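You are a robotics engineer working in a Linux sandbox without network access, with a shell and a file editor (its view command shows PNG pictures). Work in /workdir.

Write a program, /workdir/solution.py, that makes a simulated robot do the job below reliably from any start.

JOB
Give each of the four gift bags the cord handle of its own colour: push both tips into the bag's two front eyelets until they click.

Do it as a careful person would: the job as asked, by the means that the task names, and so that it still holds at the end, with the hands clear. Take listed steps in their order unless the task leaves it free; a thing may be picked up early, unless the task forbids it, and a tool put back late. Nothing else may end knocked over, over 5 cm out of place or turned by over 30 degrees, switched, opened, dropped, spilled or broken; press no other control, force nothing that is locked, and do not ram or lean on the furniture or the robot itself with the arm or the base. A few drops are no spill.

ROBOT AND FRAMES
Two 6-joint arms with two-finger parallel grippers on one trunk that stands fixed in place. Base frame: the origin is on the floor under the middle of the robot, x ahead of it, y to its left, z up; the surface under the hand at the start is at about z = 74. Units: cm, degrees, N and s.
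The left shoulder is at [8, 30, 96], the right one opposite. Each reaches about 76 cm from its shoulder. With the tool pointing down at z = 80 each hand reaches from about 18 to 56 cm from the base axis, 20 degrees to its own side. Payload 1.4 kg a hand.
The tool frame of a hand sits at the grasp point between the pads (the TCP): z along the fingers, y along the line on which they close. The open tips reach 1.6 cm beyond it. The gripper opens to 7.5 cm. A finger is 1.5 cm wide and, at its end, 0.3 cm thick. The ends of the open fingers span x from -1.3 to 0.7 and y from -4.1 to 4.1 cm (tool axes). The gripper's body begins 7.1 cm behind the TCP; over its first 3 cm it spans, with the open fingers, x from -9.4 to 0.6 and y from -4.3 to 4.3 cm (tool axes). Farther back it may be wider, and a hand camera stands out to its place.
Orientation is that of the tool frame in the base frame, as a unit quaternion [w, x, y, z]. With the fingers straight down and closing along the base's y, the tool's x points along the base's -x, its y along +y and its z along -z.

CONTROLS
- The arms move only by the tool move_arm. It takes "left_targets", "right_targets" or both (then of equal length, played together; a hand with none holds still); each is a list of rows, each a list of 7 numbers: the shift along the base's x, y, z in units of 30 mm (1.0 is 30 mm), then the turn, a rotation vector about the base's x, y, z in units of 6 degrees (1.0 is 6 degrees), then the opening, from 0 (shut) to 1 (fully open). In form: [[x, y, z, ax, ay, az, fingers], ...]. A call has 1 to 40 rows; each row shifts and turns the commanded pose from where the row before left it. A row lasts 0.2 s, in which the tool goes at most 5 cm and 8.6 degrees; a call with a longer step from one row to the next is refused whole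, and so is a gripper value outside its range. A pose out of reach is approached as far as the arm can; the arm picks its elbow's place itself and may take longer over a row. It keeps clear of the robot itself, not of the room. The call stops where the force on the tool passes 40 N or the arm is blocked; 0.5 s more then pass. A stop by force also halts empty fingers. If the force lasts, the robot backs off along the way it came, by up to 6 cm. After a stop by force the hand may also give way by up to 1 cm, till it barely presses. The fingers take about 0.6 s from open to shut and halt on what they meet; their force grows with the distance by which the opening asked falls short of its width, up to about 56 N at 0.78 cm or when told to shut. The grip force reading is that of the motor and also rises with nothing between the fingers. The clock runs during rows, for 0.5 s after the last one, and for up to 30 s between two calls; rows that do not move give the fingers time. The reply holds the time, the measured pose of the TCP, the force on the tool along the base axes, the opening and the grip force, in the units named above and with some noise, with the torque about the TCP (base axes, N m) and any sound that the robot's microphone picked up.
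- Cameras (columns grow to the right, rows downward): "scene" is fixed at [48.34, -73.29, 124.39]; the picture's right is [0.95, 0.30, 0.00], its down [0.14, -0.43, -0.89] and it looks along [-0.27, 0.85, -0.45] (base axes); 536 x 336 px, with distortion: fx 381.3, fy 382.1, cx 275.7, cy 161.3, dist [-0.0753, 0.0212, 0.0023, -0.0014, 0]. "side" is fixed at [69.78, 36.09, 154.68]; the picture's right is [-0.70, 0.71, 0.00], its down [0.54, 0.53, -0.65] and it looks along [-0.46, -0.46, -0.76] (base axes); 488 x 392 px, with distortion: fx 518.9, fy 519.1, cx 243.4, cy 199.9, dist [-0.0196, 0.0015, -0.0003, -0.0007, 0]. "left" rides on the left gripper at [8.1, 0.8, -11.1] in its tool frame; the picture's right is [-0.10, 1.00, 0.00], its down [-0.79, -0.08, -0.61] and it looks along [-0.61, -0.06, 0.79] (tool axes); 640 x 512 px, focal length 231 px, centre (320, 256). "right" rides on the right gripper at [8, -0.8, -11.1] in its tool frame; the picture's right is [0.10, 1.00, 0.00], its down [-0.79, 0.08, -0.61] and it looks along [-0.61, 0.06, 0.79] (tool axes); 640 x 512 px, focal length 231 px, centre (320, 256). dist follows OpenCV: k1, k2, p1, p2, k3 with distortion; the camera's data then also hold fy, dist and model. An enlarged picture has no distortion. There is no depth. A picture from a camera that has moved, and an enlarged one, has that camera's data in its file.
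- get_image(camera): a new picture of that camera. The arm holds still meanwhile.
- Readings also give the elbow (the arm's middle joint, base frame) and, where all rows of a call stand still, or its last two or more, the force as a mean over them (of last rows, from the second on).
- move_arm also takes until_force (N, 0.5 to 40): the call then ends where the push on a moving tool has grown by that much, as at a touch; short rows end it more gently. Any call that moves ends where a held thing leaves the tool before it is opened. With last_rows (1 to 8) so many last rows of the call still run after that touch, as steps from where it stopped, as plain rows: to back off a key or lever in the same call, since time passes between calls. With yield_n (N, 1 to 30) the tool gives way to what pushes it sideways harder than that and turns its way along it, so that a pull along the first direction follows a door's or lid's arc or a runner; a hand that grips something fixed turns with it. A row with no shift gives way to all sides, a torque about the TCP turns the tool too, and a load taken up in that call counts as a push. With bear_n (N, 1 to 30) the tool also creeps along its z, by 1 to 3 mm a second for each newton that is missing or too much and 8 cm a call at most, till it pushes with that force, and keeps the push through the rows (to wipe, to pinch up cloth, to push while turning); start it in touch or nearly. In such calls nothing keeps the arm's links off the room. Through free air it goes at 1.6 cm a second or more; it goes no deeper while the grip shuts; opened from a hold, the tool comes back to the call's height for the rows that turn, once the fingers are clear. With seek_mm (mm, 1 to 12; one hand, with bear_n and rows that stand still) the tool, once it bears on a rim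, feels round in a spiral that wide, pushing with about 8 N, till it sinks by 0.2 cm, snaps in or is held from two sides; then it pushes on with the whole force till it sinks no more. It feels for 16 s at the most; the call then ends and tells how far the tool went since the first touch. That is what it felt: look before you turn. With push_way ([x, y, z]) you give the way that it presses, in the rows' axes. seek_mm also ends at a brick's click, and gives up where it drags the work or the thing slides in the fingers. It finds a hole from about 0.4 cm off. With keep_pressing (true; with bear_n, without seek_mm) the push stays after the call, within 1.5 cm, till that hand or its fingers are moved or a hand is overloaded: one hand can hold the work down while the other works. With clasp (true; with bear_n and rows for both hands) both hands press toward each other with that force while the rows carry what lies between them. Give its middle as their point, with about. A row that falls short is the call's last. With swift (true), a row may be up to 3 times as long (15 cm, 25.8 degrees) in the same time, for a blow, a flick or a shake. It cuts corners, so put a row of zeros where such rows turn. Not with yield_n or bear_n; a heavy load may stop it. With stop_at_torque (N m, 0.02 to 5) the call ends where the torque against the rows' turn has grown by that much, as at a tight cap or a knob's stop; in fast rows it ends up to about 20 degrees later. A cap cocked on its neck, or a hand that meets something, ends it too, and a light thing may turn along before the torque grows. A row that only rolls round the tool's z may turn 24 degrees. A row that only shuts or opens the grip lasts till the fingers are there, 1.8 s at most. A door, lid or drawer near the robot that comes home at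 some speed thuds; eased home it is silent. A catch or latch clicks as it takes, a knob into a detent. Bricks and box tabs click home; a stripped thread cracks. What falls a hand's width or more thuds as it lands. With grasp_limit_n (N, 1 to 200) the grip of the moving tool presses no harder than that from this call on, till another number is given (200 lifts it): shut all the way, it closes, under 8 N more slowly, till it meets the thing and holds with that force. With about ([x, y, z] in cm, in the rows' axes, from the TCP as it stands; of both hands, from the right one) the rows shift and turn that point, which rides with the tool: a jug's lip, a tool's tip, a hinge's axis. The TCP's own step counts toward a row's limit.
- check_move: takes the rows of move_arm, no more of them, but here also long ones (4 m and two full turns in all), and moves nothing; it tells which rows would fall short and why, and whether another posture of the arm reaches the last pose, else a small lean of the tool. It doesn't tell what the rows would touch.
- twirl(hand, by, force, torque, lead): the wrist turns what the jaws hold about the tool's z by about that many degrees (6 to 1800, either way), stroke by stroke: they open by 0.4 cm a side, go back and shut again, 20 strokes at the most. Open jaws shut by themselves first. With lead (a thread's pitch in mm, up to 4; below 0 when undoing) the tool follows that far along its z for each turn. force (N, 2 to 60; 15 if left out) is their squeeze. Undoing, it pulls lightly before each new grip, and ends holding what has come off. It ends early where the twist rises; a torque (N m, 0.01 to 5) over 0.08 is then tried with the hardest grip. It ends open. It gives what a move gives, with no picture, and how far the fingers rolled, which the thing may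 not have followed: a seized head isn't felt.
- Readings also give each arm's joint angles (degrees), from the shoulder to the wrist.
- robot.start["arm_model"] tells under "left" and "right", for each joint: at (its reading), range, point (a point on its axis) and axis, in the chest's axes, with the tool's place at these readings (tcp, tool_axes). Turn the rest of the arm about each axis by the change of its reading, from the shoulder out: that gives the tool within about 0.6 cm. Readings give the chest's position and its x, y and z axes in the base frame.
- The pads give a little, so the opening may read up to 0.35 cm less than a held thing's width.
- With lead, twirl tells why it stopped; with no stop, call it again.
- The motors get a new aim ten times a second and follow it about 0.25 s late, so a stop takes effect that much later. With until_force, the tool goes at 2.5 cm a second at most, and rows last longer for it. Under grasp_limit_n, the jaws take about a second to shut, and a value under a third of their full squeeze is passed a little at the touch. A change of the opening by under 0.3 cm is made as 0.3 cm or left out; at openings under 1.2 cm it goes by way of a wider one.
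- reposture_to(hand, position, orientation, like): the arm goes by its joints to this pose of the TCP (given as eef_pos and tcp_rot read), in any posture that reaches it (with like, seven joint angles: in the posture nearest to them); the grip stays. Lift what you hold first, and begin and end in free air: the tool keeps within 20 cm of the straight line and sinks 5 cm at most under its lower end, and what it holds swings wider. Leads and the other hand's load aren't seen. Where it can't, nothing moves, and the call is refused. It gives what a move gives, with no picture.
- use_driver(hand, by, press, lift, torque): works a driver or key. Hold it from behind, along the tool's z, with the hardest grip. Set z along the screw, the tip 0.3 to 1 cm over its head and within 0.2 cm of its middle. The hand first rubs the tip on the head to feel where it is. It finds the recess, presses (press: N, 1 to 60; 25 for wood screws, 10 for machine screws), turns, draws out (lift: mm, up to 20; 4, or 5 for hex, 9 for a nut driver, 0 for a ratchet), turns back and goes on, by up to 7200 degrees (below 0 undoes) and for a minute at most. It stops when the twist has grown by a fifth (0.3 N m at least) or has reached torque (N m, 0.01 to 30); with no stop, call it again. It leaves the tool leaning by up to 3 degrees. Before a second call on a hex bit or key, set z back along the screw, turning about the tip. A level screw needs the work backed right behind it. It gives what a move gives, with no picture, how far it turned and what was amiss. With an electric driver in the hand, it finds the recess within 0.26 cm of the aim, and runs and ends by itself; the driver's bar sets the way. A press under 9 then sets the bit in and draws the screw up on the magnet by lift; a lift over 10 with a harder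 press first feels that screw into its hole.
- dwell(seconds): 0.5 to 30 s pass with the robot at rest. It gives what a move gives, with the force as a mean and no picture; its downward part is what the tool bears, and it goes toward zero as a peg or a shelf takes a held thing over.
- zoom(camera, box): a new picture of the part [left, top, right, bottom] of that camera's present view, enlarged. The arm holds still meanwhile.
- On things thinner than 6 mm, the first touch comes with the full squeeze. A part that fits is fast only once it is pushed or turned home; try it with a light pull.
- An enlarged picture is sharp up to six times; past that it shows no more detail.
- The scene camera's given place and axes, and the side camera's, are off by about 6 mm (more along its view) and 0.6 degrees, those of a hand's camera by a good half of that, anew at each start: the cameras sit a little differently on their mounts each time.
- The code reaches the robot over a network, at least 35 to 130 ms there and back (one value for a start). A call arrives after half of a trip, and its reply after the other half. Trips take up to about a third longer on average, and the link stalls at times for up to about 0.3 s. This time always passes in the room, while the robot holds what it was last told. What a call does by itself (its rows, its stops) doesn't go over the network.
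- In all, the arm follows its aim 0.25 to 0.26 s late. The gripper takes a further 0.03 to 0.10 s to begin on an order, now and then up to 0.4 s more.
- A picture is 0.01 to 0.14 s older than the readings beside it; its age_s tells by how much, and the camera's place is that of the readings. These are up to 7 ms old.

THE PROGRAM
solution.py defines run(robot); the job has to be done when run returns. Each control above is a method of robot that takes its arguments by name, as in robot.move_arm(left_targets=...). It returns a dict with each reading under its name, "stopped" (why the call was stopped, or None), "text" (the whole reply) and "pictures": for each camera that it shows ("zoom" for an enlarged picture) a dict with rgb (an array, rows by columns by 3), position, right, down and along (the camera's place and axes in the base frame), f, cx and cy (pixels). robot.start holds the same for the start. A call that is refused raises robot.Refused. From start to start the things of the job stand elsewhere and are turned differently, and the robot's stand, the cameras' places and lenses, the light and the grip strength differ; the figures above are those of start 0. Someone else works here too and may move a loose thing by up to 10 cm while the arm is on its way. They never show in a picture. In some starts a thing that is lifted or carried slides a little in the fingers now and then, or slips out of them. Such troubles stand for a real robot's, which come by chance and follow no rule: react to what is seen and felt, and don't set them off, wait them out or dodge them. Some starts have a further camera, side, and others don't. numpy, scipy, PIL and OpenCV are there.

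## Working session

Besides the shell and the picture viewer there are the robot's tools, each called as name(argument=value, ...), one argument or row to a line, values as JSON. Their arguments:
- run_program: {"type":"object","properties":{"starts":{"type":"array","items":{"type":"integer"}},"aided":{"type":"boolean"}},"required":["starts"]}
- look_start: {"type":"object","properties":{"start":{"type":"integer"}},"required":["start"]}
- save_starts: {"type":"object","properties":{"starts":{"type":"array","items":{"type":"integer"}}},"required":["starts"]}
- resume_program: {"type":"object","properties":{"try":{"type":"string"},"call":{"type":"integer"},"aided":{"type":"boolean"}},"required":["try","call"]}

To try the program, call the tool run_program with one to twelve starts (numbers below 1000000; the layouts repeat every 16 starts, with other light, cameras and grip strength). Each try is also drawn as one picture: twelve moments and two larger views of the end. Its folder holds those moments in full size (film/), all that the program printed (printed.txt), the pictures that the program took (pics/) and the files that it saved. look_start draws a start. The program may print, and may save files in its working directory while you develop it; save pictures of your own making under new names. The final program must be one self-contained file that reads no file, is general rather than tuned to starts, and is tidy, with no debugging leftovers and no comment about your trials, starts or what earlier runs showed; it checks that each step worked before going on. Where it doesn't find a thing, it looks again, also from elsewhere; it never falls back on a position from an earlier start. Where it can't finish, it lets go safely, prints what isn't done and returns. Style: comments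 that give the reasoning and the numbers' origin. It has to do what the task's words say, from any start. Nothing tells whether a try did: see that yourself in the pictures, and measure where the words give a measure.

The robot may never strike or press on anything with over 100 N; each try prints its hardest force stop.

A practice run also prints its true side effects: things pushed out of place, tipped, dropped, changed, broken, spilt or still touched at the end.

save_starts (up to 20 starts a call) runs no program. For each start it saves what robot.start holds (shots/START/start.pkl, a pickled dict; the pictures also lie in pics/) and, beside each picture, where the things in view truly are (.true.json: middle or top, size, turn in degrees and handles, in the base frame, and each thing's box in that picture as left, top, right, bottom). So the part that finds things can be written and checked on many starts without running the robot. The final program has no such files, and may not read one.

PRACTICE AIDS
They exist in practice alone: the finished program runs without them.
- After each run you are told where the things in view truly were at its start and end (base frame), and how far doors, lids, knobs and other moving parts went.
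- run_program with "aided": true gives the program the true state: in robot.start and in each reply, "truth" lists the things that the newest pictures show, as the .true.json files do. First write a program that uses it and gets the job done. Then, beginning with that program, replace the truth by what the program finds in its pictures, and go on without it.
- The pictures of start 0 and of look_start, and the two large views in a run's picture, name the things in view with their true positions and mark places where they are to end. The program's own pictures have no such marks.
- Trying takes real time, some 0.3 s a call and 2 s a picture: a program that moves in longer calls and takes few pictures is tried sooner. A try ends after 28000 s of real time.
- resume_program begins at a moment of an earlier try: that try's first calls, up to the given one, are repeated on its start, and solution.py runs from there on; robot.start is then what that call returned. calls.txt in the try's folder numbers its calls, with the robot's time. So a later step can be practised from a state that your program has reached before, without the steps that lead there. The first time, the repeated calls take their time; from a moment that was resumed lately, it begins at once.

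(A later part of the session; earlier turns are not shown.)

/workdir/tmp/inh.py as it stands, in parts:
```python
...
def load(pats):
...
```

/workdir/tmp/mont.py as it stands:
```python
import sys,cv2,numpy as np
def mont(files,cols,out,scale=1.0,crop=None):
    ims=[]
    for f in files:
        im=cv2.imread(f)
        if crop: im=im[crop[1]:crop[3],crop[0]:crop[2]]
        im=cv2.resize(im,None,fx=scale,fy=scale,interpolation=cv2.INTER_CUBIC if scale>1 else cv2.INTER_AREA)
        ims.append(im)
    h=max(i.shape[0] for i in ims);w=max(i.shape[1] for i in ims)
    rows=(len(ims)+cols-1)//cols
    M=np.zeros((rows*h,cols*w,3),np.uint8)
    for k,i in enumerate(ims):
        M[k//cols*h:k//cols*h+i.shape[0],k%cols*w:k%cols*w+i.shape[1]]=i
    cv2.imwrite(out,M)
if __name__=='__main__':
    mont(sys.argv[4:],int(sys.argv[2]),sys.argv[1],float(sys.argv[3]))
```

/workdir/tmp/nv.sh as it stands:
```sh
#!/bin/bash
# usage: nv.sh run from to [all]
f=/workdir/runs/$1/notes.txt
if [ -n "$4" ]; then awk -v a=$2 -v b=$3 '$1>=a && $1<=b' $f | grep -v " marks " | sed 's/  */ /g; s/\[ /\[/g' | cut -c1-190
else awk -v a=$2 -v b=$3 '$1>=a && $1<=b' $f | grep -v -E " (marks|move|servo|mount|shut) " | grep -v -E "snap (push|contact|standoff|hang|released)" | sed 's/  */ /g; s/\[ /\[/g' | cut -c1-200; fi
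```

```bash
cd /workdir && sed -n 720,1010p dev/sol.py
```

```text
            for side in self.done[colour]:
                _, eye_y, eye_z = self.rack.eyelet(colour, side)
                gaps.append(np.maximum(-2.5 - x, np.hypot(y - eye_y, z - eye_z) - 1.2))
        return np.maximum(0, 1 - np.min(gaps, 0).min(-1))

    def cost(self, arm, hands):
        return arm.strain(hands) + self.nearness(hands)

    def free_sides(self, colour):
        return [side for side in (0, 1) if side not in self.done[colour]]

    def fitters(self, colour):
        """(arm, cost) for each arm that reaches this bag's free eyelets."""
        hands = np.array([self.tip_at(colour, side, 0) @ pose @ holding(40)
                          for side in self.free_sides(colour) for pose in (shift(1), self.SHOWN)])
        costs = [(arm, arm.strain(hands).max()) for arm in self.arms]
        return [(arm, cost) for arm, cost in costs if cost < 0.6] or [min(costs, key=lambda c: c[1])]

    def grasps(self, arm, colour, grips):
        """(cost, tip, grip) for each of these grips on each lying tip; over 1 it can't be done."""
        jaws = [[x, side * y, 0] for x in np.linspace(-1, 1, 9) for y in np.linspace(1, 1.7, 4) for side in (-1, 1)]
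        options = [(tip, grip) for tip in self.tips[colour] for grip in grips]
        hands = np.array([tip @ grip for tip, grip in options])
        costs = np.maximum(self.cost(arm, hands), self.cost(arm, shift(z=4) @ hands))
        return [(cost + min(0.6, 3 * self.crowding(place(tip, jaws), COLOURS)) * (cost < 1) * (1 - cost), tip, grip)
                for cost, (tip, grip) in zip(costs, options)]

    def best_grasp(self, colour):
        """(cost, arm, tip, grip): the easiest way to take a tip so that it can go straight in, or None."""
        options = [(cost + reach + 0.1 * arm.parked + 0.1 * (index % len(self.TILTS)), arm, tip, grip)
                   for arm, reach in self.fitters(colour) for index, (cost, tip, grip)
                   in enumerate(self.grasps(arm, colour, [holding(tilt) for tilt in self.TILTS])) if cost < 1]
        return min(options, key=lambda option: option[0], default=None)

    def clutter(self, tips, colour, leaving=None):
        """How much is in the way around these places for a tip: other handles, and this one's other tip."""
        around = [[x, y, 0] for x in np.linspace(-4, 3, 29) for y in np.linspace(-2.2, 2.2, 19)]
        others = [other for other in COLOURS if other != colour]
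        costs = np.array([8 * self.crowding(place(tip, around), others) for tip in tips])
        for other in self.tips[colour]:
            if other is not leaving:
                costs += np.maximum(0, 5 - norm(tips[:, :2, 3] - other[:2, 3], axis=1))
        return costs

    def best_landing(self, arm, colour):
        """(cost, pose, first eyelet): a free place for the second tip while the first goes in."""
        places = [(x, way * y, int(way < 0)) for x in (-8.5, -10, -11.5) for y in (0, 2, 3, 4, 5, 6, 7) for way in (-1, 1)]
        tips = np.array([lying(x, self.rack.bag_y(colour) + y, 0) for x, y, _ in places])
        costs = self.cost(arm, tips @ holding(40)) + arm.strain(shift(5, 0, self.HANG + 3) @ tips @ holding(40))
        costs += [abs(x + 10) / 10 + abs(abs(y) - 4) / 15 for x, y, _ in places]
        known, self.tips[colour] = self.tips[colour], []
        costs += self.clutter(tips, colour)
        self.tips[colour] = known
        return costs.min(), tips[costs.argmin()], places[costs.argmin()][2]

    def best_place(self, arm, colour, grip, start):
        """(cost, pose): where this arm can put a tip down so that it is then easy to take for fitting."""
        tied = self.done[colour] or arm.held is not None and abs(start[1, 3] - self.rack.bag_y(colour)) < 9
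        middle, span = (self.rack.bag_y(colour), 7) if tied else (start[1, 3], 18)
        tips = np.array([lying(x, middle + y, yaw) for x in (-8, -10, -12) for y in np.linspace(-span, span, 13)
                         for yaw in (-90, -45, -20, 0, 20, 45, 90)])
        later = np.min([self.cost(fitter, tips @ holding(40)) + reach for fitter, reach in self.fitters(colour)], 0)
        now = np.maximum(self.cost(arm, tips @ grip), self.cost(arm, shift(z=4) @ tips @ grip))
        costs = now + 20 * (now > 1) + np.minimum(2 * later, 4 + later / 10) + self.clutter(tips, colour, start)
        costs += norm(tips[:, :2, 3] - start[:2, 3], axis=1) / 25 + [abs(heading(tip)) / 150 for tip in tips]
        return costs.min(), tips[costs.argmin()]

    def best_shift(self, colour):
        """(cost, arm, tip, grip, place) for moving a tip that can't be fitted from where it lies."""
        grips = [holding(tilt, backward) for tilt in (40, 25, 10, -5) for backward in (False, True)]
        options = []
        for arm in self.arms:
            for cost, tip, grip in sorted(self.grasps(arm, colour, grips), key=lambda option: option[0])[:4]:
                if cost < 1:
                    more, spot = self.best_place(arm, colour, grip, tip)
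                    options.append((cost + more, arm, tip, grip, spot))
        return min((option for option in options if option[0] < 20), key=lambda option: option[0], default=None)

    # ---- handling

    def pick(self, arm, colour, tip, grip):
        """Take a lying tip; arm.held is then its pose in the tool frame."""
        self.use(arm).opening = self.READY
        arm.move(shift(z=4) @ tip @ grip)
        arm.look()
        view = arm.zoom(place(inv(arm.pose()), tip[:3, 3]), 4.5)
        view.pose = arm.pose() @ arm.mount
        # The distance is better known from above, so only the bearing is corrected here.
        across = np.cross([0, 1, 0], place(inv(tip), view.pose[:3, 3]))

        def seen(x):
            return tip @ shift(*(x[0] * across / norm(across))) @ shift(y=x[1]) @ turn("z", x[2])

        x, wrong = fit_barrel(view, *tints(view, colour), seen, [0, 0, 0], [0.3, 0.5, 5])
        NOTE('hover', x, wrong)
        self.tips[colour] = [other for other in self.tips[colour] if other is not tip]
        if wrong > 0.25 or norm(x[:2]) > 0.9:
            raise Trouble(f"the {colour} tip no longer lies where it was seen")
        goal = seen(x) @ grip
        arm.move(shift(z=1.2) @ goal, 2)
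        for _ in range(3):
            arm.move(goal, 1)
            if norm(between(arm.pose(), goal)[:2]) < 0.15:
                break
        arm.held = inv(grip)  # the fingers centre and straighten the barrel as they shut
        arm.held[[0, 2], 3] = (inv(arm.pose()) @ goal @ inv(grip))[[0, 2], 3]
        arm.grip(0)
        NOTE('shut', arm.width)
        self.check_grip(arm, colour)
        self.carry(arm, colour, shift(-0.5, 0, 4) @ arm.pose() @ arm.held)

    def check_grip(self, arm, colour):
        if not 0.8 < arm.width < 1.25:  # the pads give, so the 1.2 cm barrel reads about 1.05
            raise Trouble(f"the {arm.hand} hand doesn't hold the {colour} tip")

    def carry(self, arm, colour, pose, step=2.0):
        arm.move(pose @ inv(arm.held), step)
        self.check_grip(arm, colour)

    def put_down(self, arm, colour, spot, grip):
        """Lay the held tip on the table, with the hand as it is for that grip."""
        arm.move(shift(z=4) @ spot @ grip, 2)
        arm.move(shift(z=0.3) @ spot @ grip, 1)
        arm.grip(self.READY)
        arm.held = None
        arm.move(shift(z=5) @ spot @ grip, 2)

    def lay_other(self, arm, colour, landing):
        """Lift the handle until its other tip hangs, and lay that down with its pin toward the bags."""
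        x, y = landing[:2, 3]
        above = x + PIN_END + 3  # the cord leaves the held tip backward and hangs 3 cm behind it
        # Straight up drags the cord least; a stretched arm has to turn and start on its way.
        start = arm.pose()[1, 3]
        ways = [(share, yaw) for share in (0, 0.15, 0.3, 0.5, 1) for yaw in (0, -20, 20, -40, 40)]
        tops = np.array([shift(-7, start + share * (y - start), self.HANG + 3) @ turn("z", yaw) for share, yaw in ways])
        costs = 3 * arm.strain(tops @ inv(arm.held)) + [share + abs(yaw) / 200 for share, yaw in ways]
        self.tips[colour], self.cover[colour][:] = [], False
        self.carry(arm, colour, tops[costs.argmin()], 3)
        self.carry(arm, colour, shift(above, y, self.HANG + 3))
        NOTE('snap', 'hang')
        self.carry(arm, colour, shift(above, y, self.HANG), 1)
        self.carry(arm, colour, shift(above - 6, y, self.HANG - 6), 1)
        self.tips[colour] = [landing]
        NOTE('snap', 'laid')

    def tip_at(self, colour, side, depth):
        """The pose of a tip whose pin is that deep in an eyelet."""
        return shift(*self.rack.eyelet(colour, side)) @ shift(depth - PIN_END)

    def inspect(self, arm, colour, side):
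        """Measure how the tip sits in the fingers. Before its own bag it wouldn't stand out, so it looks up at the wall."""
        self.carry(arm, colour, self.tip_at(colour, side, 0) @ self.SHOWN)
        view = arm.zoom(arm.held[:3, 3], 3.4)
        NOTE('inhand', view, arm.held, colour, arm)
        held = measure_held(view, arm.held)
        if held is None or not 28 < np.degrees(np.arcsin(held[2, 0])) < 55:
            raise Trouble(f"the {colour} tip doesn't sit well in the fingers")
        arm.held = held

    def insert(self, arm, colour, side, aside):
        """One go at the eyelet, aimed aside = (y, z) of its middle; True if the tip clicked in."""
        pin = place(arm.held, [PIN_END, 0, 0])

        def off():
            return place(arm.pose(), pin) - self.rack.eyelet(colour, side) - [0, *aside]

        def press(depth, force, roll=0):
            goal = shift(0, *aside) @ self.tip_at(colour, side, depth) @ turn("x", roll)
            arm.move(goal @ inv(arm.held), 2, (force, pin))
            NOTE('snap', 'push', force, off(), arm.clicked)

        for gap in (1.1, 0.4):
            self.carry(arm, colour, shift(0, *aside) @ self.tip_at(colour, side, -gap))
        arm.look()
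        NOTE('servo', off())
        NOTE('snap', 'standoff')
        arm.clicked = False
        press(0.2, 0)
        for _ in range(3):  # the hole takes the pin's point from about 0.12 cm off
            NOTE('snap', 'contact', off())
            if norm(off()[1:]) > 0.08:
                arm.nudge(pin, -off()[1:])
        if norm(off()[1:]) < 0.2:
            press(0.5, 4)
            press(0.8, 10)
            arm.look()  # under load the readings run ahead of the hand
            NOTE('snap', 'seen', off(), arm.clicked)
            if off()[0] > 0.22 or arm.clicked:
                # The barb sticks half way in; rolling the tip to and fro eases it through.
                force = 10
                for count in range(20):
                    if not arm.clicked:
                        force = min(20, 12 + count // 2 * 2)
                        press(1, force, 8 * (-1) ** count)
                press(1, force)
                press(1, 2)
        if not arm.clicked:
            press(-0.6, 0)
        return arm.clicked

    def fit_tip(self, arm, colour, side):
        """Push the held tip into this eyelet and let go of it."""
        for count, aside in enumerate([(0, 0)] * 4 + [(0, 0.12), (0, -0.12), (0.12, 0), (-0.12, 0)]):
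            if count % 2 == 0:
                self.inspect(arm, colour, side)
                self.carry(arm, colour, self.tip_at(colour, side, -2))
                arm.look()
            if self.insert(arm, colour, side, aside):
                self.done[colour].append(side)
                arm.grip(self.READY)
                arm.held = None
                arm.move(shift(-4, 0, 4) @ arm.pose(), 2)
                NOTE('snap', 'released')
                return
            self.carry(arm, colour, self.tip_at(colour, side, -2))
        raise Trouble(f"the {colour} tip didn't click")

    def advance(self, colour):
        """Fit one tip of this handle, or move one to where it can be fitted from."""
        self.search(colour)
        if not self.tips[colour]:
            raise Trouble(f"no {colour} tip is to be seen")
        grasp = self.best_grasp(colour)
        if grasp is None:
            plan = self.best_shift(colour)
            if plan is None:
                self.tips[colour] = []
                raise Trouble(f"no {colour} tip is in reach")
            cost, arm, tip, grip, spot = plan
            NOTE('shift', colour, arm.hand, cost, tip[:2, 3], heading(tip), spot[:2, 3], heading(spot))
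            self.pick(arm, colour, tip, grip)
            self.put_down(arm, colour, spot, grip)
            self.scan(spot[1, 3])
            return
        cost, arm, tip, grip = grasp
        NOTE('grasp', colour, arm.hand, cost, tip[:2, 3], heading(tip))
        if self.done[colour]:
            self.pick(arm, colour, tip, grip)
            self.fit_tip(arm, colour, self.free_sides(colour)[0])
            self.cover[colour][:] = False
        else:
            cost, landing, side = self.best_landing(arm, colour)
            NOTE('landing', cost, landing[:2, 3], side)
            self.pick(arm, colour, tip, grip)
            self.lay_other(arm, colour, landing)
            self.fit_tip(arm, colour, side)
            self.scan(landing[1, 3])

    def let_go(self, colour):
        """After a failed step: lay down what is still held, lift the hand and look at the table anew."""
        for arm in self.arms:
            if not arm.parked:
                pose = arm.pose()
                if arm.held is not None and arm.width > 0.8 and pose[2, 3] > 3:
                    arm.move(shift(min(0, -7 - pose[0, 3])) @ pose, 2)
                    self.put_down(arm, colour, self.best_place(arm, colour, holding(40), pose)[1], holding(40))
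                else:
                    arm.grip(self.READY)
                    arm.held = None
                    arm.move(shift(min(0, -7 - pose[0, 3]), 0, max(0, 6 - pose[2, 3])) @ pose, 2)
                self.tips[colour] = []
                self.scan(np.clip(arm.pose()[1, 3], -28, 28))

    def urgency(self, colour):
        """Lower goes first: a handle that is half fitted, then the easiest."""
        grasp = self.best_grasp(colour) if self.tips[colour] else None
        cost = grasp[0] + self.best_landing(grasp[1], colour)[0] if grasp else 4
        return cost - 6 * len(self.done[colour]) + 2 * self.setbacks[colour]

    def work(self):
        self.find_rack()
        for _ in range(40):
            todo = [colour for colour in COLOURS if len(self.done[colour]) < 2 and self.setbacks[colour] < 3]
            if not todo:
                break
            colour = min(todo, key=self.urgency)
            try:
                self.advance(colour)
            except Trouble as trouble:
                print(f"{trouble}; looking again")
                NOTE('snap', 'trouble', trouble)
                self.setbacks[colour] += 1
                self.let_go(colour)


def run(robot):
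    job = Job(robot)
    job.work()
    for arm in job.arms:
        arm.park()
```

```bash
cd /workdir && grep -n -E "trouble|>>" runs/019_start5/notes.txt | grep -v snap\' | cut -c1-330 | tail -12; echo; grep -n -E "trouble|>>" runs/019_start2/notes.txt | grep -v "heard" | cut -c1-330
```

```text
30:26 >> ['stopped in row 1 (right hand): the force on the tool passed its limit at 56 N (the readings are from after the stop); the commanded pose is now the measured one'] stopped in row 1 (right hand): the force on the tool passed its limit at 56 N (the readings are from after the stop); the commanded pose is now the measured
31:27 snap trouble the right arm didn't get through its move | [-11.3 -16.6   0.6] 15 90 | [ -9.8 -21.3   0.6] 15 90
300:209 >> ["right hand out of reach, approached as far as the arm can: row 1 (row 1: the arm can't take that pose from this posture; short by 0.0 cm and 4.0 degrees)"] None
301:210 snap trouble the right arm didn't get through its move | [ -0.7 -16.4  11.2] 186 92 | [ -0.7 -21.4  11.3] 0 89

271:176 >> ['stopped in row 5 (left hand): the force on the tool passed its limit at 40 N (the readings are from after the stop); the commanded pose is now the measured one'] stopped in row 5 (left hand): the force on the tool passed its limit at 40 N (the readings are from after the stop); the commanded pose is now the measured
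272:177 snap trouble the left arm didn't get through its move | [-9.7 21.9  0.6] -12 90 | [-10.7  17.    0.6] -12 90
```

```bash
cd /workdir && tmp/nv.sh 019_start5 16 29 all; echo ....;  tmp/nv.sh 019_start5 200 215 all; echo; tmp/nv.sh 019_start2 168 179 all; tail -12 runs/019_start5/notes.txt | cut -c1-200
```

```text
17 move right [-13. -13. 17.5] [-0.04 -0.08 0.02 0.3 0.08 -0.14] [-0.26 -0.2 0.2 -0.06 -0.32 -0.08] [-1. -1. 1. 1. -1. -1.] [2.6 2. 0. ]
18 scan -13 True r:(-12.2 -6.1 -2),(-11.8 -1.1 -4) y:(-5.5 23.4 -36),(-8.5 19.4 -38) g:(-8.6 8.0 12),(-9.4 12.9 11) b:(-10.5 -21.5 15),(-11.8 -16.7 16)
18 grasp blue right 0.0 [-10.5 -21.48] 14.95
18 landing 0.0 [-10. -10.31] 1
19 move right [-11.26 -21.68 5.49] [-0.39 -0.12 -1.06 -0.33 1.7 -0.01] [-0.09 2.38 -0.01 -0.63 0.05 -0.15] [-1. -1. 1. -1. -1. -1.] [0.6 0.2 0.7]
21 hover [-0.04 -0.06 0.24] 0.01
22 move right [-11.26 -21.75 2.66] [0.15 0.01 -0.06 0.11 0.05 -0.17] [-0.04 0.4 -0.36 -0.02 -0. 0.18] [-1. 1. 1. -1. -1. -1.] [0.2 0.5 2. ]
23 move right [-11.26 -21.75 1.46] [0.4 0.03 -0.11 0.17 -0.93 0.02] [-0.08 1.11 -0.09 -1.96 -0.13 -0.03] [-0.34 1. -1. -1. -0.04 1. ] [-9. -2.8 15.9]
24 move right [-11.26 -21.75 1.46] [0.41 0.04 -0.11 0.17 -0.93 0.02] [-0.06 1.12 -0.11 -1.95 -0.11 -0.01] [-0.68 1. -0.72 -1. -1. -0.26] [-9.3 -1.9 16.2]
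25 move right [-11.26 -21.75 1.46] [0.4 0.04 -0.11 0.17 -0.93 0.02] [-0.06 1.11 -0.09 -1.96 -0.11 -0.01] [-0.49 1. -0.92 -1. -0.95 -0.1 ] [-10.9 -1.7 17.4]
26 >> ['stopped in row 1 (right hand): the force on the tool passed its limit at 56 N (the readings are from after the stop); the commanded pose is now the measured one'] stopped in row 1 (r
27 snap trouble the right arm didn't get through its move | [-11.3 -16.6 0.6] 15 90 | [-9.8 -21.3 0.6] 15 90
29 move right [-11.33 -21.73 6. ] [0.09 -0.09 -0.01 -0.26 -0.54 0.24] [-0.1 0.11 0.3 -0.87 0.03 -0.46] [0.86 -1. -1. 1. -1. 1. ] [-0.7 -0.6 -3.2]
....
200 snap contact [0.22 -0.03 -0.16] | [-1.7 -16.4 11.2] 185 92 | [-0.7 -21.4 11.3] 0 89
201 snap contact [0.25 -0.02 -0.16] | [-1.7 -16.4 11.2] 185 92 | [-0.7 -21.4 11.3] 0 89
203 move right [-3. -16.41 12.41] [-0.01 0.02 0.13 -0.05 -0.14 0.16] [0.05 -0.22 0.02 0.07 -0. -0.14] [-0.5 1. -1. 1. -0.54 -1. ] [-6.2 -0.6 -1.1]
203 snap push 4 [0.5 -0.03 -0.13] False | [-1.5 -16.4 11.2] 185 92 | [-0.7 -21.4 11.3] 0 89
204 move right [-2.7 -16.41 12.41] [-0.04 -0.03 0.05 -0.05 0.26 0.17] [-0.07 -0.05 -0.21 0.49 -0.17 -0.18] [-0.81 1. -1. 1. -0.75 -1. ] [-10.7 -0.1 -1.6]
204 snap push 10 [0.85 0.02 -0.04] False | [-1.3 -16.4 11.2] 185 92 | [-0.7 -21.4 11.3] 0 89
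205 snap seen [0.59 -0.01 -0.17] False | [-1.3 -16.4 11.2] 185 92 | [-0.7 -21.4 11.3] 0 89
206 >> ['heard: snap'] None
206 move right [-2.5 -16.56 12.4 ] [-0.22 -0. 0.03 0.31 -0.02 0.15] [-0.09 -0.48 0.58 -0.19 -0.38 -0. ] [-1. -1. 1. -1. -1. 1.] [-6.3 2.3 -1. ]
206 snap push 12 [1.22 -0.01 -0.03] True | [-0.7 -16.4 11.3] 187 92 | [-0.7 -21.4 11.3] 0 89
207 move right [-2.5 -16.41 12.41] [-0.14 -0.05 0.14 -0.93 0.75 0.18] [0.28 0. -0.83 1.75 0.6 -0.35] [1. 1. -1. 1. 1. -1.] [-13.7 -2.1 -2.3]
207 snap push 12 [1.16 0.05 -0.09] True | [-0.7 -16.4 11.2] 186 93 | [-0.7 -21.4 11.3] 0 89
208 move right [-2.5 -16.41 12.41] [0.13 -0.13 0.21 -0.37 0.02 -0.36] [-0.05 0. -0.61 0.75 0.47 0.04] [1. 0. -1. 1. 1. -1.] [-0.6 -1.4 -5.8]
208 snap push 2 [0.87 0.16 -0.21] True | [-0.7 -16.4 11.2] 186 93 | [-0.7 -21.4 11.3] 0 89
209 >> ["right hand out of reach, approached as far as the arm can: row 1 (row 1: the arm can't take that pose from this posture; short by 0.0 cm and 4.0 degrees)"] None
210 snap trouble the right arm didn't get through its move | [-0.7 -16.4 11.2] 186 92 | [-0.7 -21.4 11.3] 0 89
211 move right [-7. -16.3 12.15] [-2.23 -0.43 -1.83 -0.22 0.79 -0.17] [0.58 -1.73 6.43 -3.77 0.43 0.63] [1. -1. 1. -1. 1. 1.] [2.8 -0.3 -0.2]
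211 EXC ~~~~~~~~~~~~^^^^^^^^

169 move right [-5.96 -8.76 16.67] [-0.17 -0.07 -0.13 -0.23 0.17 -0.11] [0.13 -0.05 0.26 0.14 0.18 0.17] [1. -1. 1. 1. 1. 1.] [2.7 1.4 0. ]
170 snap released | [-0.7 -8.8 11.3] 180 90 | [-0.7 -3.8 11.3] 0 90
170 grasp yellow left 0.1 [-11.23 17.15] -12.37
170 landing 0.0 [-10. 2.29] 1
171 move right [-19.62 -39.17 26.95] [0.24 -0.08 -0.62 1. 1.73 -0.04] [-0.29 2.12 -0.34 0.17 -0.43 -0.24] [-1. -1. -1. 1. -1. -1.] [-2.6 1.7 -2.7]
172 move left [-11.99 17.32 5.49] [0.1 -0.04 0.08 -0.03 0.08 -0.15] [-0.1 -0.05 -0.34 0.43 -0.21 -0.16] [1. 1. 1. -1. 1. 1.] [-0.3 0.4 2.7]
174 hover [-0.08 -0.03 0.93] 0.0
175 move left [-12.04 17.28 2.63] [0.19 0.04 0.01 -0.16 0.04 -0.12] [-0.43 0.18 -0.31 0.03 -0.47 -0.33] [1. 1. 1. -1. 1. 1.] [1. 0. 1.9]
176 >> ['stopped in row 5 (left hand): the force on the tool passed its limit at 40 N (the readings are from after the stop); the commanded pose is now the measured one'] stopped in row 5 (l
177 snap trouble the left arm didn't get through its move | [-9.7 21.9 0.6] -12 90 | [-10.7 17. 0.6] -12 90
179 move left [-12.31 17.43 6. ] [-0.03 0.01 -0.09 -0.05 -0.11 0.11] [0.04 0.16 0.25 -0.51 0.1 0.12] [-0.45 -1. -1. 1. -0.29 -0.35] [0.9 0.9 -2.7]
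211 EXC                                                                                   ~~~~~~~~~~~~^^^^^^^^
  File "/workdir/dev/sol.py", line 735, in fitters
    costs = [(arm, arm.strain(hands).max()) for arm in self.arms]
                   ~~~~~~~~~~^^^^^^^
  File "/workdir/dev/sol.py", line 516, in strain
    q, miss = self.solve(goals)
              ~~~~~~~~~~^^^^^^^
  File "/workdir/dev/sol.py", line 511, in solve
    q, miss = self.chain.solve(self.rack.frame() @ goal, self.chain.zero)
                               ~~~~~~~~~~~~~~~~~~^~~~~~
ValueError: matmul: Input operand 1 has a mismatch in its core dimension 0, with gufunc signature (n?,k),(k,m?)->(n?,m?) (size 0 is different from 4)
```

```bash
cd /workdir && python3 -c "
import pickle,numpy as np
np.set_printoptions(precision=2,suppress=True,linewidth=200)
for run,rng in (('019_start5',range(20,27)),('019_start2',range(173,177))):
    L=pickle.load(open(f'runs/{run}/log.pkl','rb'))
    for i in rng:
        n,k,r=L[i]
        if n!='move_arm': print(i+1,n); continue
        h='left' if 'left_targets' in k else 'right'
        rows=np.array(k[h+'_targets'])
        print(i+1,n,len(rows),rows[:,:3].sum(0)*3,rows[:,3:6].sum(0)*6,r[h+'_eef_pos'],r[h+'_wrist_force'],r[h+'_wrist_torque'],r[h+'_gripper_width'],r[h+'_finger_force'])
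    print(rows[:,:3]*3)
"; ls runs/019_start2/pics | sed -n 1,200p | awk -F_ '$1>=170 && $1<=180' ; ls runs/019_start5/pics | awk -F_ '$1>=19 && $1<=30'
```

```text
21 zoom
22 move_arm 6 [-0.42 -0.12 -4.09] [0.17 2.25 0.41] [35.64, -25.75, 76.3] [0.2, 0.5, 2.0] [-0.02, 0.05, -0.07] 2.52 0.1
23 move_arm 5 [ 1.24  0.18 -0.76] [ 0.66 -1.21 -1.48] [35.38, -25.77, 75.15] [-9.0, -2.8, 15.9] [0.01, 0.09, 0.08] 2.52 0.1
24 move_arm 3 [-0.17  0.02 -0.06] [-0.14  0.06  1.03] [35.37, -25.78, 75.15] [-9.3, -1.9, 16.2] [-0.05, 0.08, 0.01] 2.52 0.0
25 move_arm 3 [0.12 0.05 0.05] [ 0.06 -0.13 -0.04] [35.38, -25.78, 75.15] [-10.9, -1.7, 17.4] [-0.08, 0.09, -0.03] 2.52 0.0
26 move_arm 2 [0. 0. 0.] [0. 0. 0.] [35.72, -25.72, 75.19] [0.5, 1.1, -0.2] [-0.04, -0.03, -0.04] 1.54 0.4
27 get_image
[[0. 0. 0.]
 [0. 0. 0.]]
174 zoom
175 move_arm 5 [-0.19 -0.17 -2.81] [ 0.17 -0.11  0.86] [34.82, 17.76, 77.0] [1.0, 0.0, 1.9] [0.03, 0.02, -0.11] 2.49 0.1
176 move_arm 5 [ 0.99 -0.25 -0.8 ] [-0.35 -0.97 -1.34] [34.74, 17.95, 76.07] [-2.8, 2.0, 7.1] [-0.13, 0.08, -0.08] 2.48 0.1
177 get_image
[[ 0.14 -0.04 -0.12]
 [ 0.35 -0.09 -0.28]
 [ 0.35 -0.09 -0.28]
 [ 0.14 -0.04 -0.12]
 [ 0.    0.    0.  ]]
171_right.json
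171_right.png
173_right.json
173_right.png
174_zoom.json
174_zoom.png
020_right.json
020_right.png
022_right.json
022_right.png
025_right.json
025_right.png
026_zoom.json
026_zoom.png
```

```bash
cd /workdir && sed -n 18,30p runs/019_start5/calls.txt | cut -c1-120; sed -n 172,180p runs/019_start2/calls.txt | cut -c1-120; ls runs/019_start2/pics | awk -F_ '$1>=205 && $1<=225' | grep png | tr '\n' ' '; cat tmp/zooms.py
```

```text
18 28.9 s get_image
19 33.5 s move_arm
20 33.6 s get_image
21 33.8 s zoom
22 35.8 s move_arm
23 37.4 s move_arm
24 38.6 s move_arm
25 39.9 s move_arm
26 40.7 s move_arm
27 40.8 s get_image
28 42.1 s move_arm
29 44.1 s move_arm
30 46.7 s move_arm
172 272.4 s move_arm
173 272.5 s get_image
174 272.8 s zoom
175 274.6 s move_arm
176 276.1 s move_arm
177 276.2 s get_image
178 277.2 s move_arm
179 279.2 s move_arm
180 281.7 s move_arm
206_scene.png 210_left.png 212_left.png 213_zoom.png 225_scene.png import sys,glob,json,re
import numpy as np
from PIL import Image
# list zoom pictures that are hover zooms (follow a hand picture directly)
out=[]
for p in sys.argv[1:]:
    F=sorted(glob.glob(f'runs/{p}/pics/*.png'))
    for a,b in zip(F,F[1:]):
        if b.endswith('zoom.png') and a.endswith(('left.png','right.png')) and int(b.split('/')[-1][:3])-int(a.split('/')[-1][:3])==1: out.append(b)
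print(' '.join(out))
```

```bash
cd /workdir && ls runs/019_start2/pics | grep png | tr '\n' ' ' | cut -c1-1500; python3 tmp/zooms.py 019_start2
```

```text
000_left.png 000_right.png 000_scene.png 000_side.png 004_zoom.png 006_left.png 009_left.png 011_left.png 015_zoom.png 018_right.png 020_right.png 022_right.png 025_right.png 026_zoom.png 040_scene.png 042_zoom.png 045_right.png 048_right.png 056_right.png 067_scene.png 069_right.png 072_right.png 073_zoom.png 083_zoom.png 085_right.png 088_right.png 093_right.png 100_scene.png 102_right.png 103_zoom.png 115_scene.png 117_zoom.png 119_right.png 122_right.png 127_right.png 159_right.png 163_right.png 169_scene.png 171_right.png 173_right.png 174_zoom.png 183_zoom.png 185_right.png 188_right.png 193_right.png 199_scene.png 202_left.png 203_zoom.png 206_scene.png 210_left.png 212_left.png 213_zoom.png 225_scene.png 227_zoom.png 229_left.png 232_left.png 242_left.png 246_left.png 251_scene.png 253_left.png 255_left.png 256_zoom.png 265_zoom.png 267_left.png 270_left.png 274_left.png 281_scene.png 283_left.png 284_zoom.png 296_scene.png 298_zoom.png 300_left.png 303_left.png 307_left.png 315_scene.png 317_left.png 319_left.png 320_zoom.png 328_zoom.png 330_left.png 334_left.png 338_left.png 347_scene.png 
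runs/019_start2/pics/026_zoom.png runs/019_start2/pics/073_zoom.png runs/019_start2/pics/103_zoom.png runs/019_start2/pics/174_zoom.png runs/019_start2/pics/203_zoom.png runs/019_start2/pics/213_zoom.png runs/019_start2/pics/256_zoom.png runs/019_start2/pics/284_zoom.png runs/019_start2/pics/320_zoom.png
```

```bash
cd /workdir && python3 tmp/mont.py tmp/m.png 2 1 runs/019_start5/pics/026_zoom.png runs/019_start2/pics/203_zoom.png runs/019_start2/pics/213_zoom.png runs/019_start2/pics/174_zoom.png; grep -h -E " move (left|right) \[[^]]* 1\.[0-9]+ *\]" runs/019_start[2345]/notes.txt | sed 's/  */ /g; s/\[ /\[/g' | awk -F'[][]' '{print $1, "|", $4, "|", $10}' | head -70
```

```text
23 move right  | -0.12 -0.24 -0.46 -0.82 0.27 0.03 | 0. 0.6 1.4
24 move right  | 0.22 0.04 -0.18 0.53 -0.37 -0.31 | -1.4 -4.3 0.3
25 move right  | -0.15 -0.18 -0.16 -0.49 0.24 0.17 | 0.1 0.8 1.1
61 move right  | 0.47 0.04 -0.13 0.43 -0.85 0.  | -6.8 -3.1 9.1
62 move right  | 0.39 0.19 -0.12 0.29 -0.91 0.06 | -7.7 -3.3 9.1
63 move right  | 0.47 0.02 -0.13 0.34 -1.01 0.05 | -9. -3.8 11.2
87 move right  | 0.11 0.14 -0.13 0.27 -0.58 0.13 | -2.7 -1.9 8.4
88 move right  | 0.11 0.04 -0.13 0.3 -0.53 -0.01 | -2.8 -1.6 7.9
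149 move right  | 0.17 0.14 -0.14 0.47 -0.41 0.05 | -0.7 -1. 4.4
150 move right  | 0.12 0.19 -0.15 0.43 -0.26 0.16 | -2.8 -1.3 8.6
151 move right  | 0.15 0.12 -0.16 0.47 -0.26 0.05 | -5.3 -3.2 7.7
186 move left  | -0.15 0.1 -0.21 0.25 0.42 -0.1  | -0.4 0. 2.4
187 move left  | -0.09 -0.03 -0.12 -0.02 0.17 -0.07 | -1.3 1.7 0.6
226 move left  | 0.28 -0.16 -0.17 -0.23 -0.8 -0.43 | -5.6 1.6 9. 
227 move left  | 0.36 -0.09 -0.19 -0.22 -0.88 -0.15 | -6.3 2. 9.4
228 move left  | 0.32 -0.13 -0.17 -0.29 -0.86 -0.29 | -7.4 3. 10.2
252 move left  | 0.45 -0.1 -0.09 -0.3 -1.06 0.03 | -7.6 0.4 13.1
253 move left  | 0.43 -0.11 -0.09 -0.26 -1.06 -0.07 | -9.2 0.6 15.8
254 move left  | 0.44 -0.1 -0.08 -0.24 -0.96 -0.08 | -9.6 1.6 17.4
286 move left  | 0.13 -0.31 -0.18 -0.54 -0.46 -0.36 | -4.6 3.5 7.1
287 move left  | 0.22 -0.16 -0.21 -0.77 -0.36 0.29 | -1.9 1.1 7. 
288 move left  | 0.11 -0.31 -0.17 -0.65 -0.36 -0.04 | -2.4 2.4 7.4
23 move right  | 0.16 0.15 -0.14 0.19 -0.39 0.17 | -4.9 -1.6 7.8
24 move right  | 0.17 0.04 -0.13 0.05 -0.35 -0.12 | -4.4 -1.9 8.3
25 move right  | 0.15 0.12 -0.13 0.12 -0.35 0.03 | -5.8 -1.9 9.2
56 move right  | 0.11 0. -0.05 0.09 -0.14 -0.1  | -0.7 -2.1 5.8
80 move right  | 0.03 0.26 -0.17 0.43 -0.34 0.21 | -4. -3.2 4.4
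81 move right  | 0.2 0.1 -0.17 0.42 -0.44 -0.05 | -2.2 -3.4 5.8
82 move right  | 0.01 0.31 -0.16 0.43 -0.34 0.21 | -2.4 -1.7 6.8
113 move right  | 0.31 0.07 -0.22 0.12 -0.78 0.19 | -7.5 -2.9 10.6
114 move right  | 0.3 0.16 -0.22 0.19 -0.77 -0.02 | -6.7 -2. 11.2
115 move right  | 0.29 0.1 -0.24 0.52 -0.64 0.1  | -5.2 -2. 10. 
142 move right  | -0.14 0. -0.28 -0.52 0.39 0.16 | -0.7 -0.1 1.2
177 move left  | -0.13 0.21 -0.3 0.58 0.37 -0.14 | -2. 1.3 2.6
178 move left  | -0.06 0.13 -0.16 0.34 0.14 0.01 | 0.2 0.3 1.2
206 move left  | -0.02 -0.07 -0.16 -0.05 0.07 -0.13 | -2.3 0.5 3.6
237 move left  | -0.01 -0.05 -0.1 -0.18 0.06 -0.29 | -1.7 0.7 5.3
25 move right  | 0.17 0.11 -0.12 0.03 -0.28 -0.02 | -4.3 0.6 4.5
26 move right  | 0.24 -0.08 -0.1 0.11 -0.27 -0.24 | -3.5 -1.7 4.4
27 move right  | 0.17 0.11 -0.1 0.19 -0.19 -0.09 | -2.6 -0.9 2.3
59 move right  | -0.04 0.05 -0.16 0.24 -0.16 0.01 | -1.5 -0.9 4.9
83 move right  | 0.03 0.13 -0.21 0.33 -0.21 0.24 | -2. -0.8 5.4
130 move left  | -0.06 -0.14 -0.2 -0.12 0.09 -0.21 | -3.5 3.5 1.5
131 move left  | 0.05 0.11 -0.28 0.09 0.25 -0.08 | -2.8 3.2 0.8
135 move left  | 0.06 0.1 -0.23 0.25 0.04 -0.12 | 1.1 -0.5 1.1
145 move right  | 0.2 -0.11 -0.15 0.11 -0.32 -0.16 | -2.6 -0.3 5.1
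146 move right  | 0.09 0.11 -0.19 0.29 -0.23 0.03 | -4.4 -0.8 5.6
173 move left  | -0.01 0.11 -0.14 0.16 0.09 -0.07 | -0.7 -0.6 1.7
209 move left  | 0.45 -0.28 -0.17 -0.46 -0.7 -0.14 | -8.4 3.4 9.4
210 move left  | 0.54 -0.05 -0.14 -0.26 -0.86 0.18 | -9.9 4.1 11.7
211 move left  | 0.45 -0.27 -0.13 -0.25 -0.76 -0.07 | -9.9 3.1 11.7
235 move left  | 0.51 -0.17 -0.25 -0.14 -0.91 -0.11 | -8.7 4.8 11.3
236 move left  | 0.49 -0.19 -0.23 -0.25 -0.88 -0.15 | -9.8 4.2 13.3
237 move left  | 0.48 -0.18 -0.24 -0.25 -0.88 -0.15 | -10. 3.7 12. 
269 move left  | 0.2 -0.19 -0.39 -0.52 -0.5 -0.19 | -2.4 0.6 5.2
270 move left  | 0.15 -0.22 -0.38 -0.51 -0.44 0.09 | -2.2 -1.8 7.2
271 move left  | 0.2 -0.12 -0.39 -0.59 -0.3 0.18 | -3.7 2.8 5.6
23 move right  | 0.4 0.03 -0.11 0.17 -0.93 0.02 | -9. -2.8 15.9
24 move right  | 0.41 0.04 -0.11 0.17 -0.93 0.02 | -9.3 -1.9 16.2
25 move right  | 0.4 0.04 -0.11 0.17 -0.93 0.02 | -10.9 -1.7 17.4
37 move left  | 0.1 -0.12 -0.02 -0.19 -0.27 -0.46 | -3.9 1.3 8.7
38 move left  | 0.12 -0.02 -0.05 -0.02 -0.32 -0.27 | -6.3 1.9 9.7
69 move left  | -0.18 0.16 -0.22 0.96 0.25 -0.01 | -1. -0.4 2.3
70 move left  | -0. 0.14 -0.22 0.52 -0.08 0.04 | -1.3 2.9 0.8
94 move left  | -0.15 0.01 -0.13 -0.02 0.25 -0.07 | -1.2 0. 3.9
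95 move left  | 0.02 0.12 -0.17 0.05 0.24 0.07 | -1.2 0.7 3.4
128 move left  | -0.06 -0.03 -0.2 -0.16 -0.06 0.11 | -2.6 2.1 6.8
153 move right  | 0.22 0.09 -0.12 0.17 -0.35 0.05 | -2. -3.5 2.8
154 move right  | 0.04 0.14 -0.11 0.02 -0.25 0.13 | -1.8 -2.2 1.7
187 move right  | 0.43 0.17 -0.06 0.36 -0.65 0.04 | -3.8 -1.1 9. 
```

View /workdir/tmp/m.png

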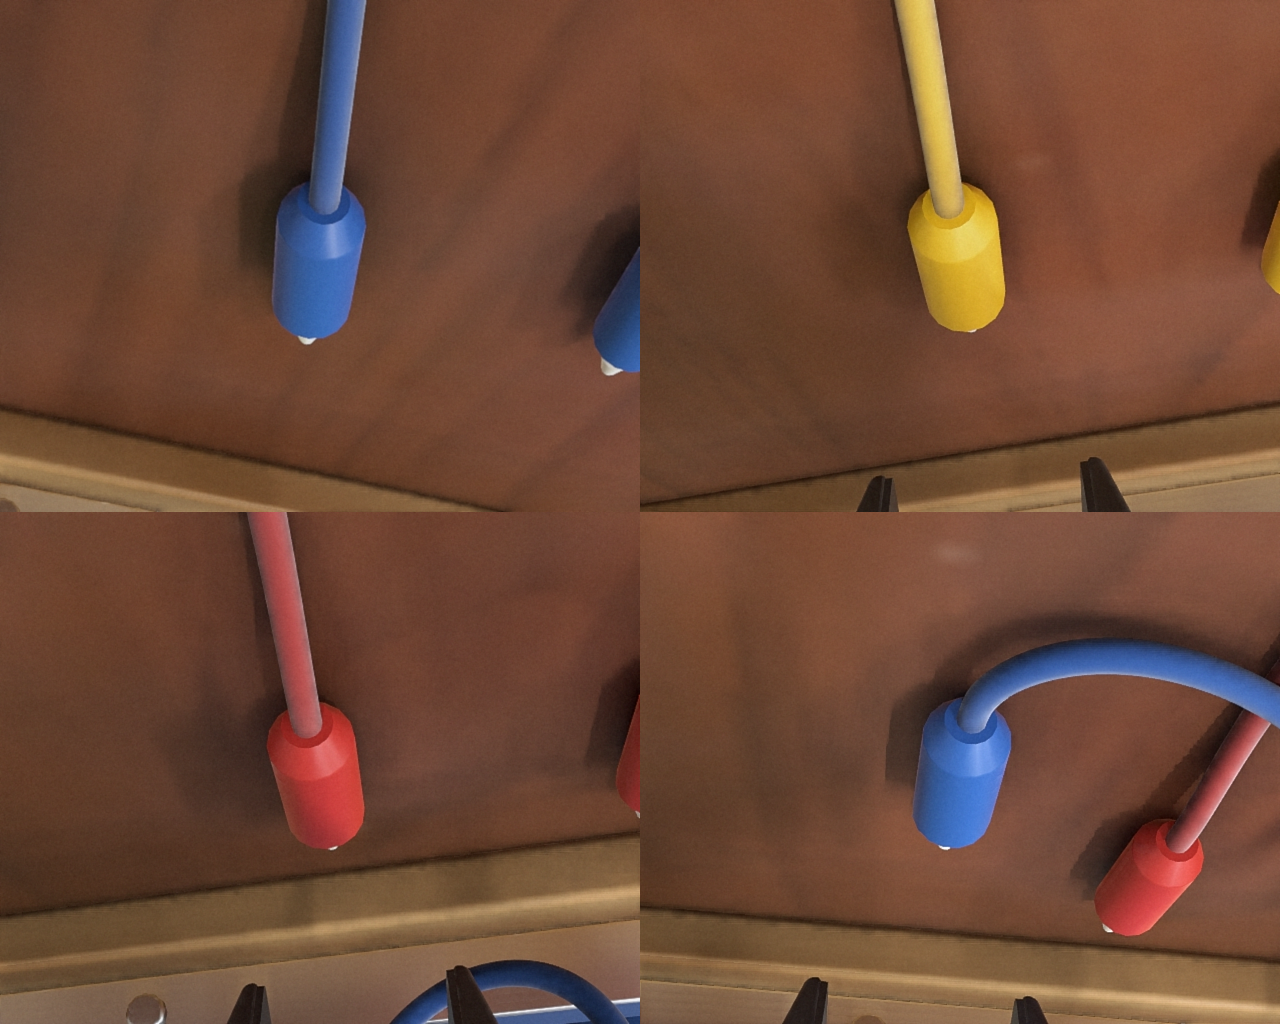

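```bash
cd /workdir && python3 -c "
import pickle,numpy as np
np.set_printoptions(precision=2,suppress=True,linewidth=200)
L=pickle.load(open('runs/019_start5/log.pkl','rb'))
for i in range(201,211):
    n,k,r=L[i]
    if n!='move_arm': print(i+1,n); continue
    h='left' if 'left_targets' in k else 'right'
    rows=np.array(k[h+'_targets'])
    print(i+1,len(rows),rows[:,:3].sum(0)*3,rows[:,3:6].sum(0)*6,rows[-1,6],r[h+'_eef_pos'],r[h+'_joint angles'],r[h+'_gripper_width'])
S=pickle.load(open('shots/0/start.pkl','rb')); print(S['arm_model']['right']['range'])
print(L[208][2]['text'][-500:])
"
```

```text
202 3 [0.24 0.02 0.14] [ 0.05 -0.65 -0.11] 0.0 [44.07, -20.64, 85.82] [16.0, 12.2, 0.0, 125.5, 6.3, 98.8, 14.1] 1.04
203 4 [1.24 0.29 0.99] [ 0.78 -2.07  0.12] 0.0 [44.3, -20.64, 85.84] [15.9, 12.5, 0.0, 124.9, 6.4, 98.7, 14.1] 1.04
204 6 [3.84 0.09 3.27] [ 1.62 -9.51 -1.54] 0.0 [44.64, -20.59, 85.91] [15.8, 12.9, 0.0, 124.4, 6.2, 98.7, 14.0] 1.04
205 get_image
206 5 [ 1.36 -0.66  2.81] [ 9.1  -6.87  0.2 ] 0.0 [45.25, -20.73, 86.07] [11.8, 12.8, 0.0, 125.3, 3.5, 90.5, 15.7] 1.04
207 4 [-0.02  1.06 -1.46] [-8.88  3.22 -1.2 ] 0.0 [45.19, -20.54, 85.93] [15.4, 13.4, 0.0, 124.5, 4.5, 98.1, 14.3] 1.04
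208 8 [-5.61 -0.28 -4.68] [-2.47 14.65  2.49] 0.0 [44.91, -20.45, 85.86] [15.7, 13.4, 0.0, 124.2, 5.5, 98.3, 14.0] 1.04
209 2 [0. 0. 0.] [0. 0. 0.] 0.33 [44.88, -20.48, 85.81] [15.6, 13.4, 0.0, 124.2, 5.6, 98.2, 14.0] 2.44
210 get_image
211 6 [-3.87  0.36  0.61] [ 0.51 -2.5  -0.61] 0.33 [42.77, -20.03, 87.65] [17.4, 6.9, 0.0, 127.7, 7.9, 99.2, 15.3] 2.44
[[-148.0, 173.0], [-88.0, 118.0], [0.0, 0.0], [2.0, 175.0], [-88.0, 88.0], [2.0, 178.0], [-118.0, 118.0]]
right_gripper_width: 2.44
right_finger_force: 0.0
right_joint angles: [15.6, 13.4, 0.0, 124.2, 5.6, 98.2, 14.0]
right_elbow: [13.78, -27.8, 121.71]
right hand out of reach, approached as far as the arm can: row 1 (row 1: the arm can't take that pose from this posture; short by 0.0 cm and 4.0 degrees)
right joints allow a turn about the tool's z of: [100.0, -130.0]
chest position: [0.0, 0.0, 96.0]
chest axes: [[1.0, 0.0, 0.0], [0.0, 1.0, 0.0], [0.0, 0.0, 1.0]]
stops so far: 1, the hardest at 56 N
```

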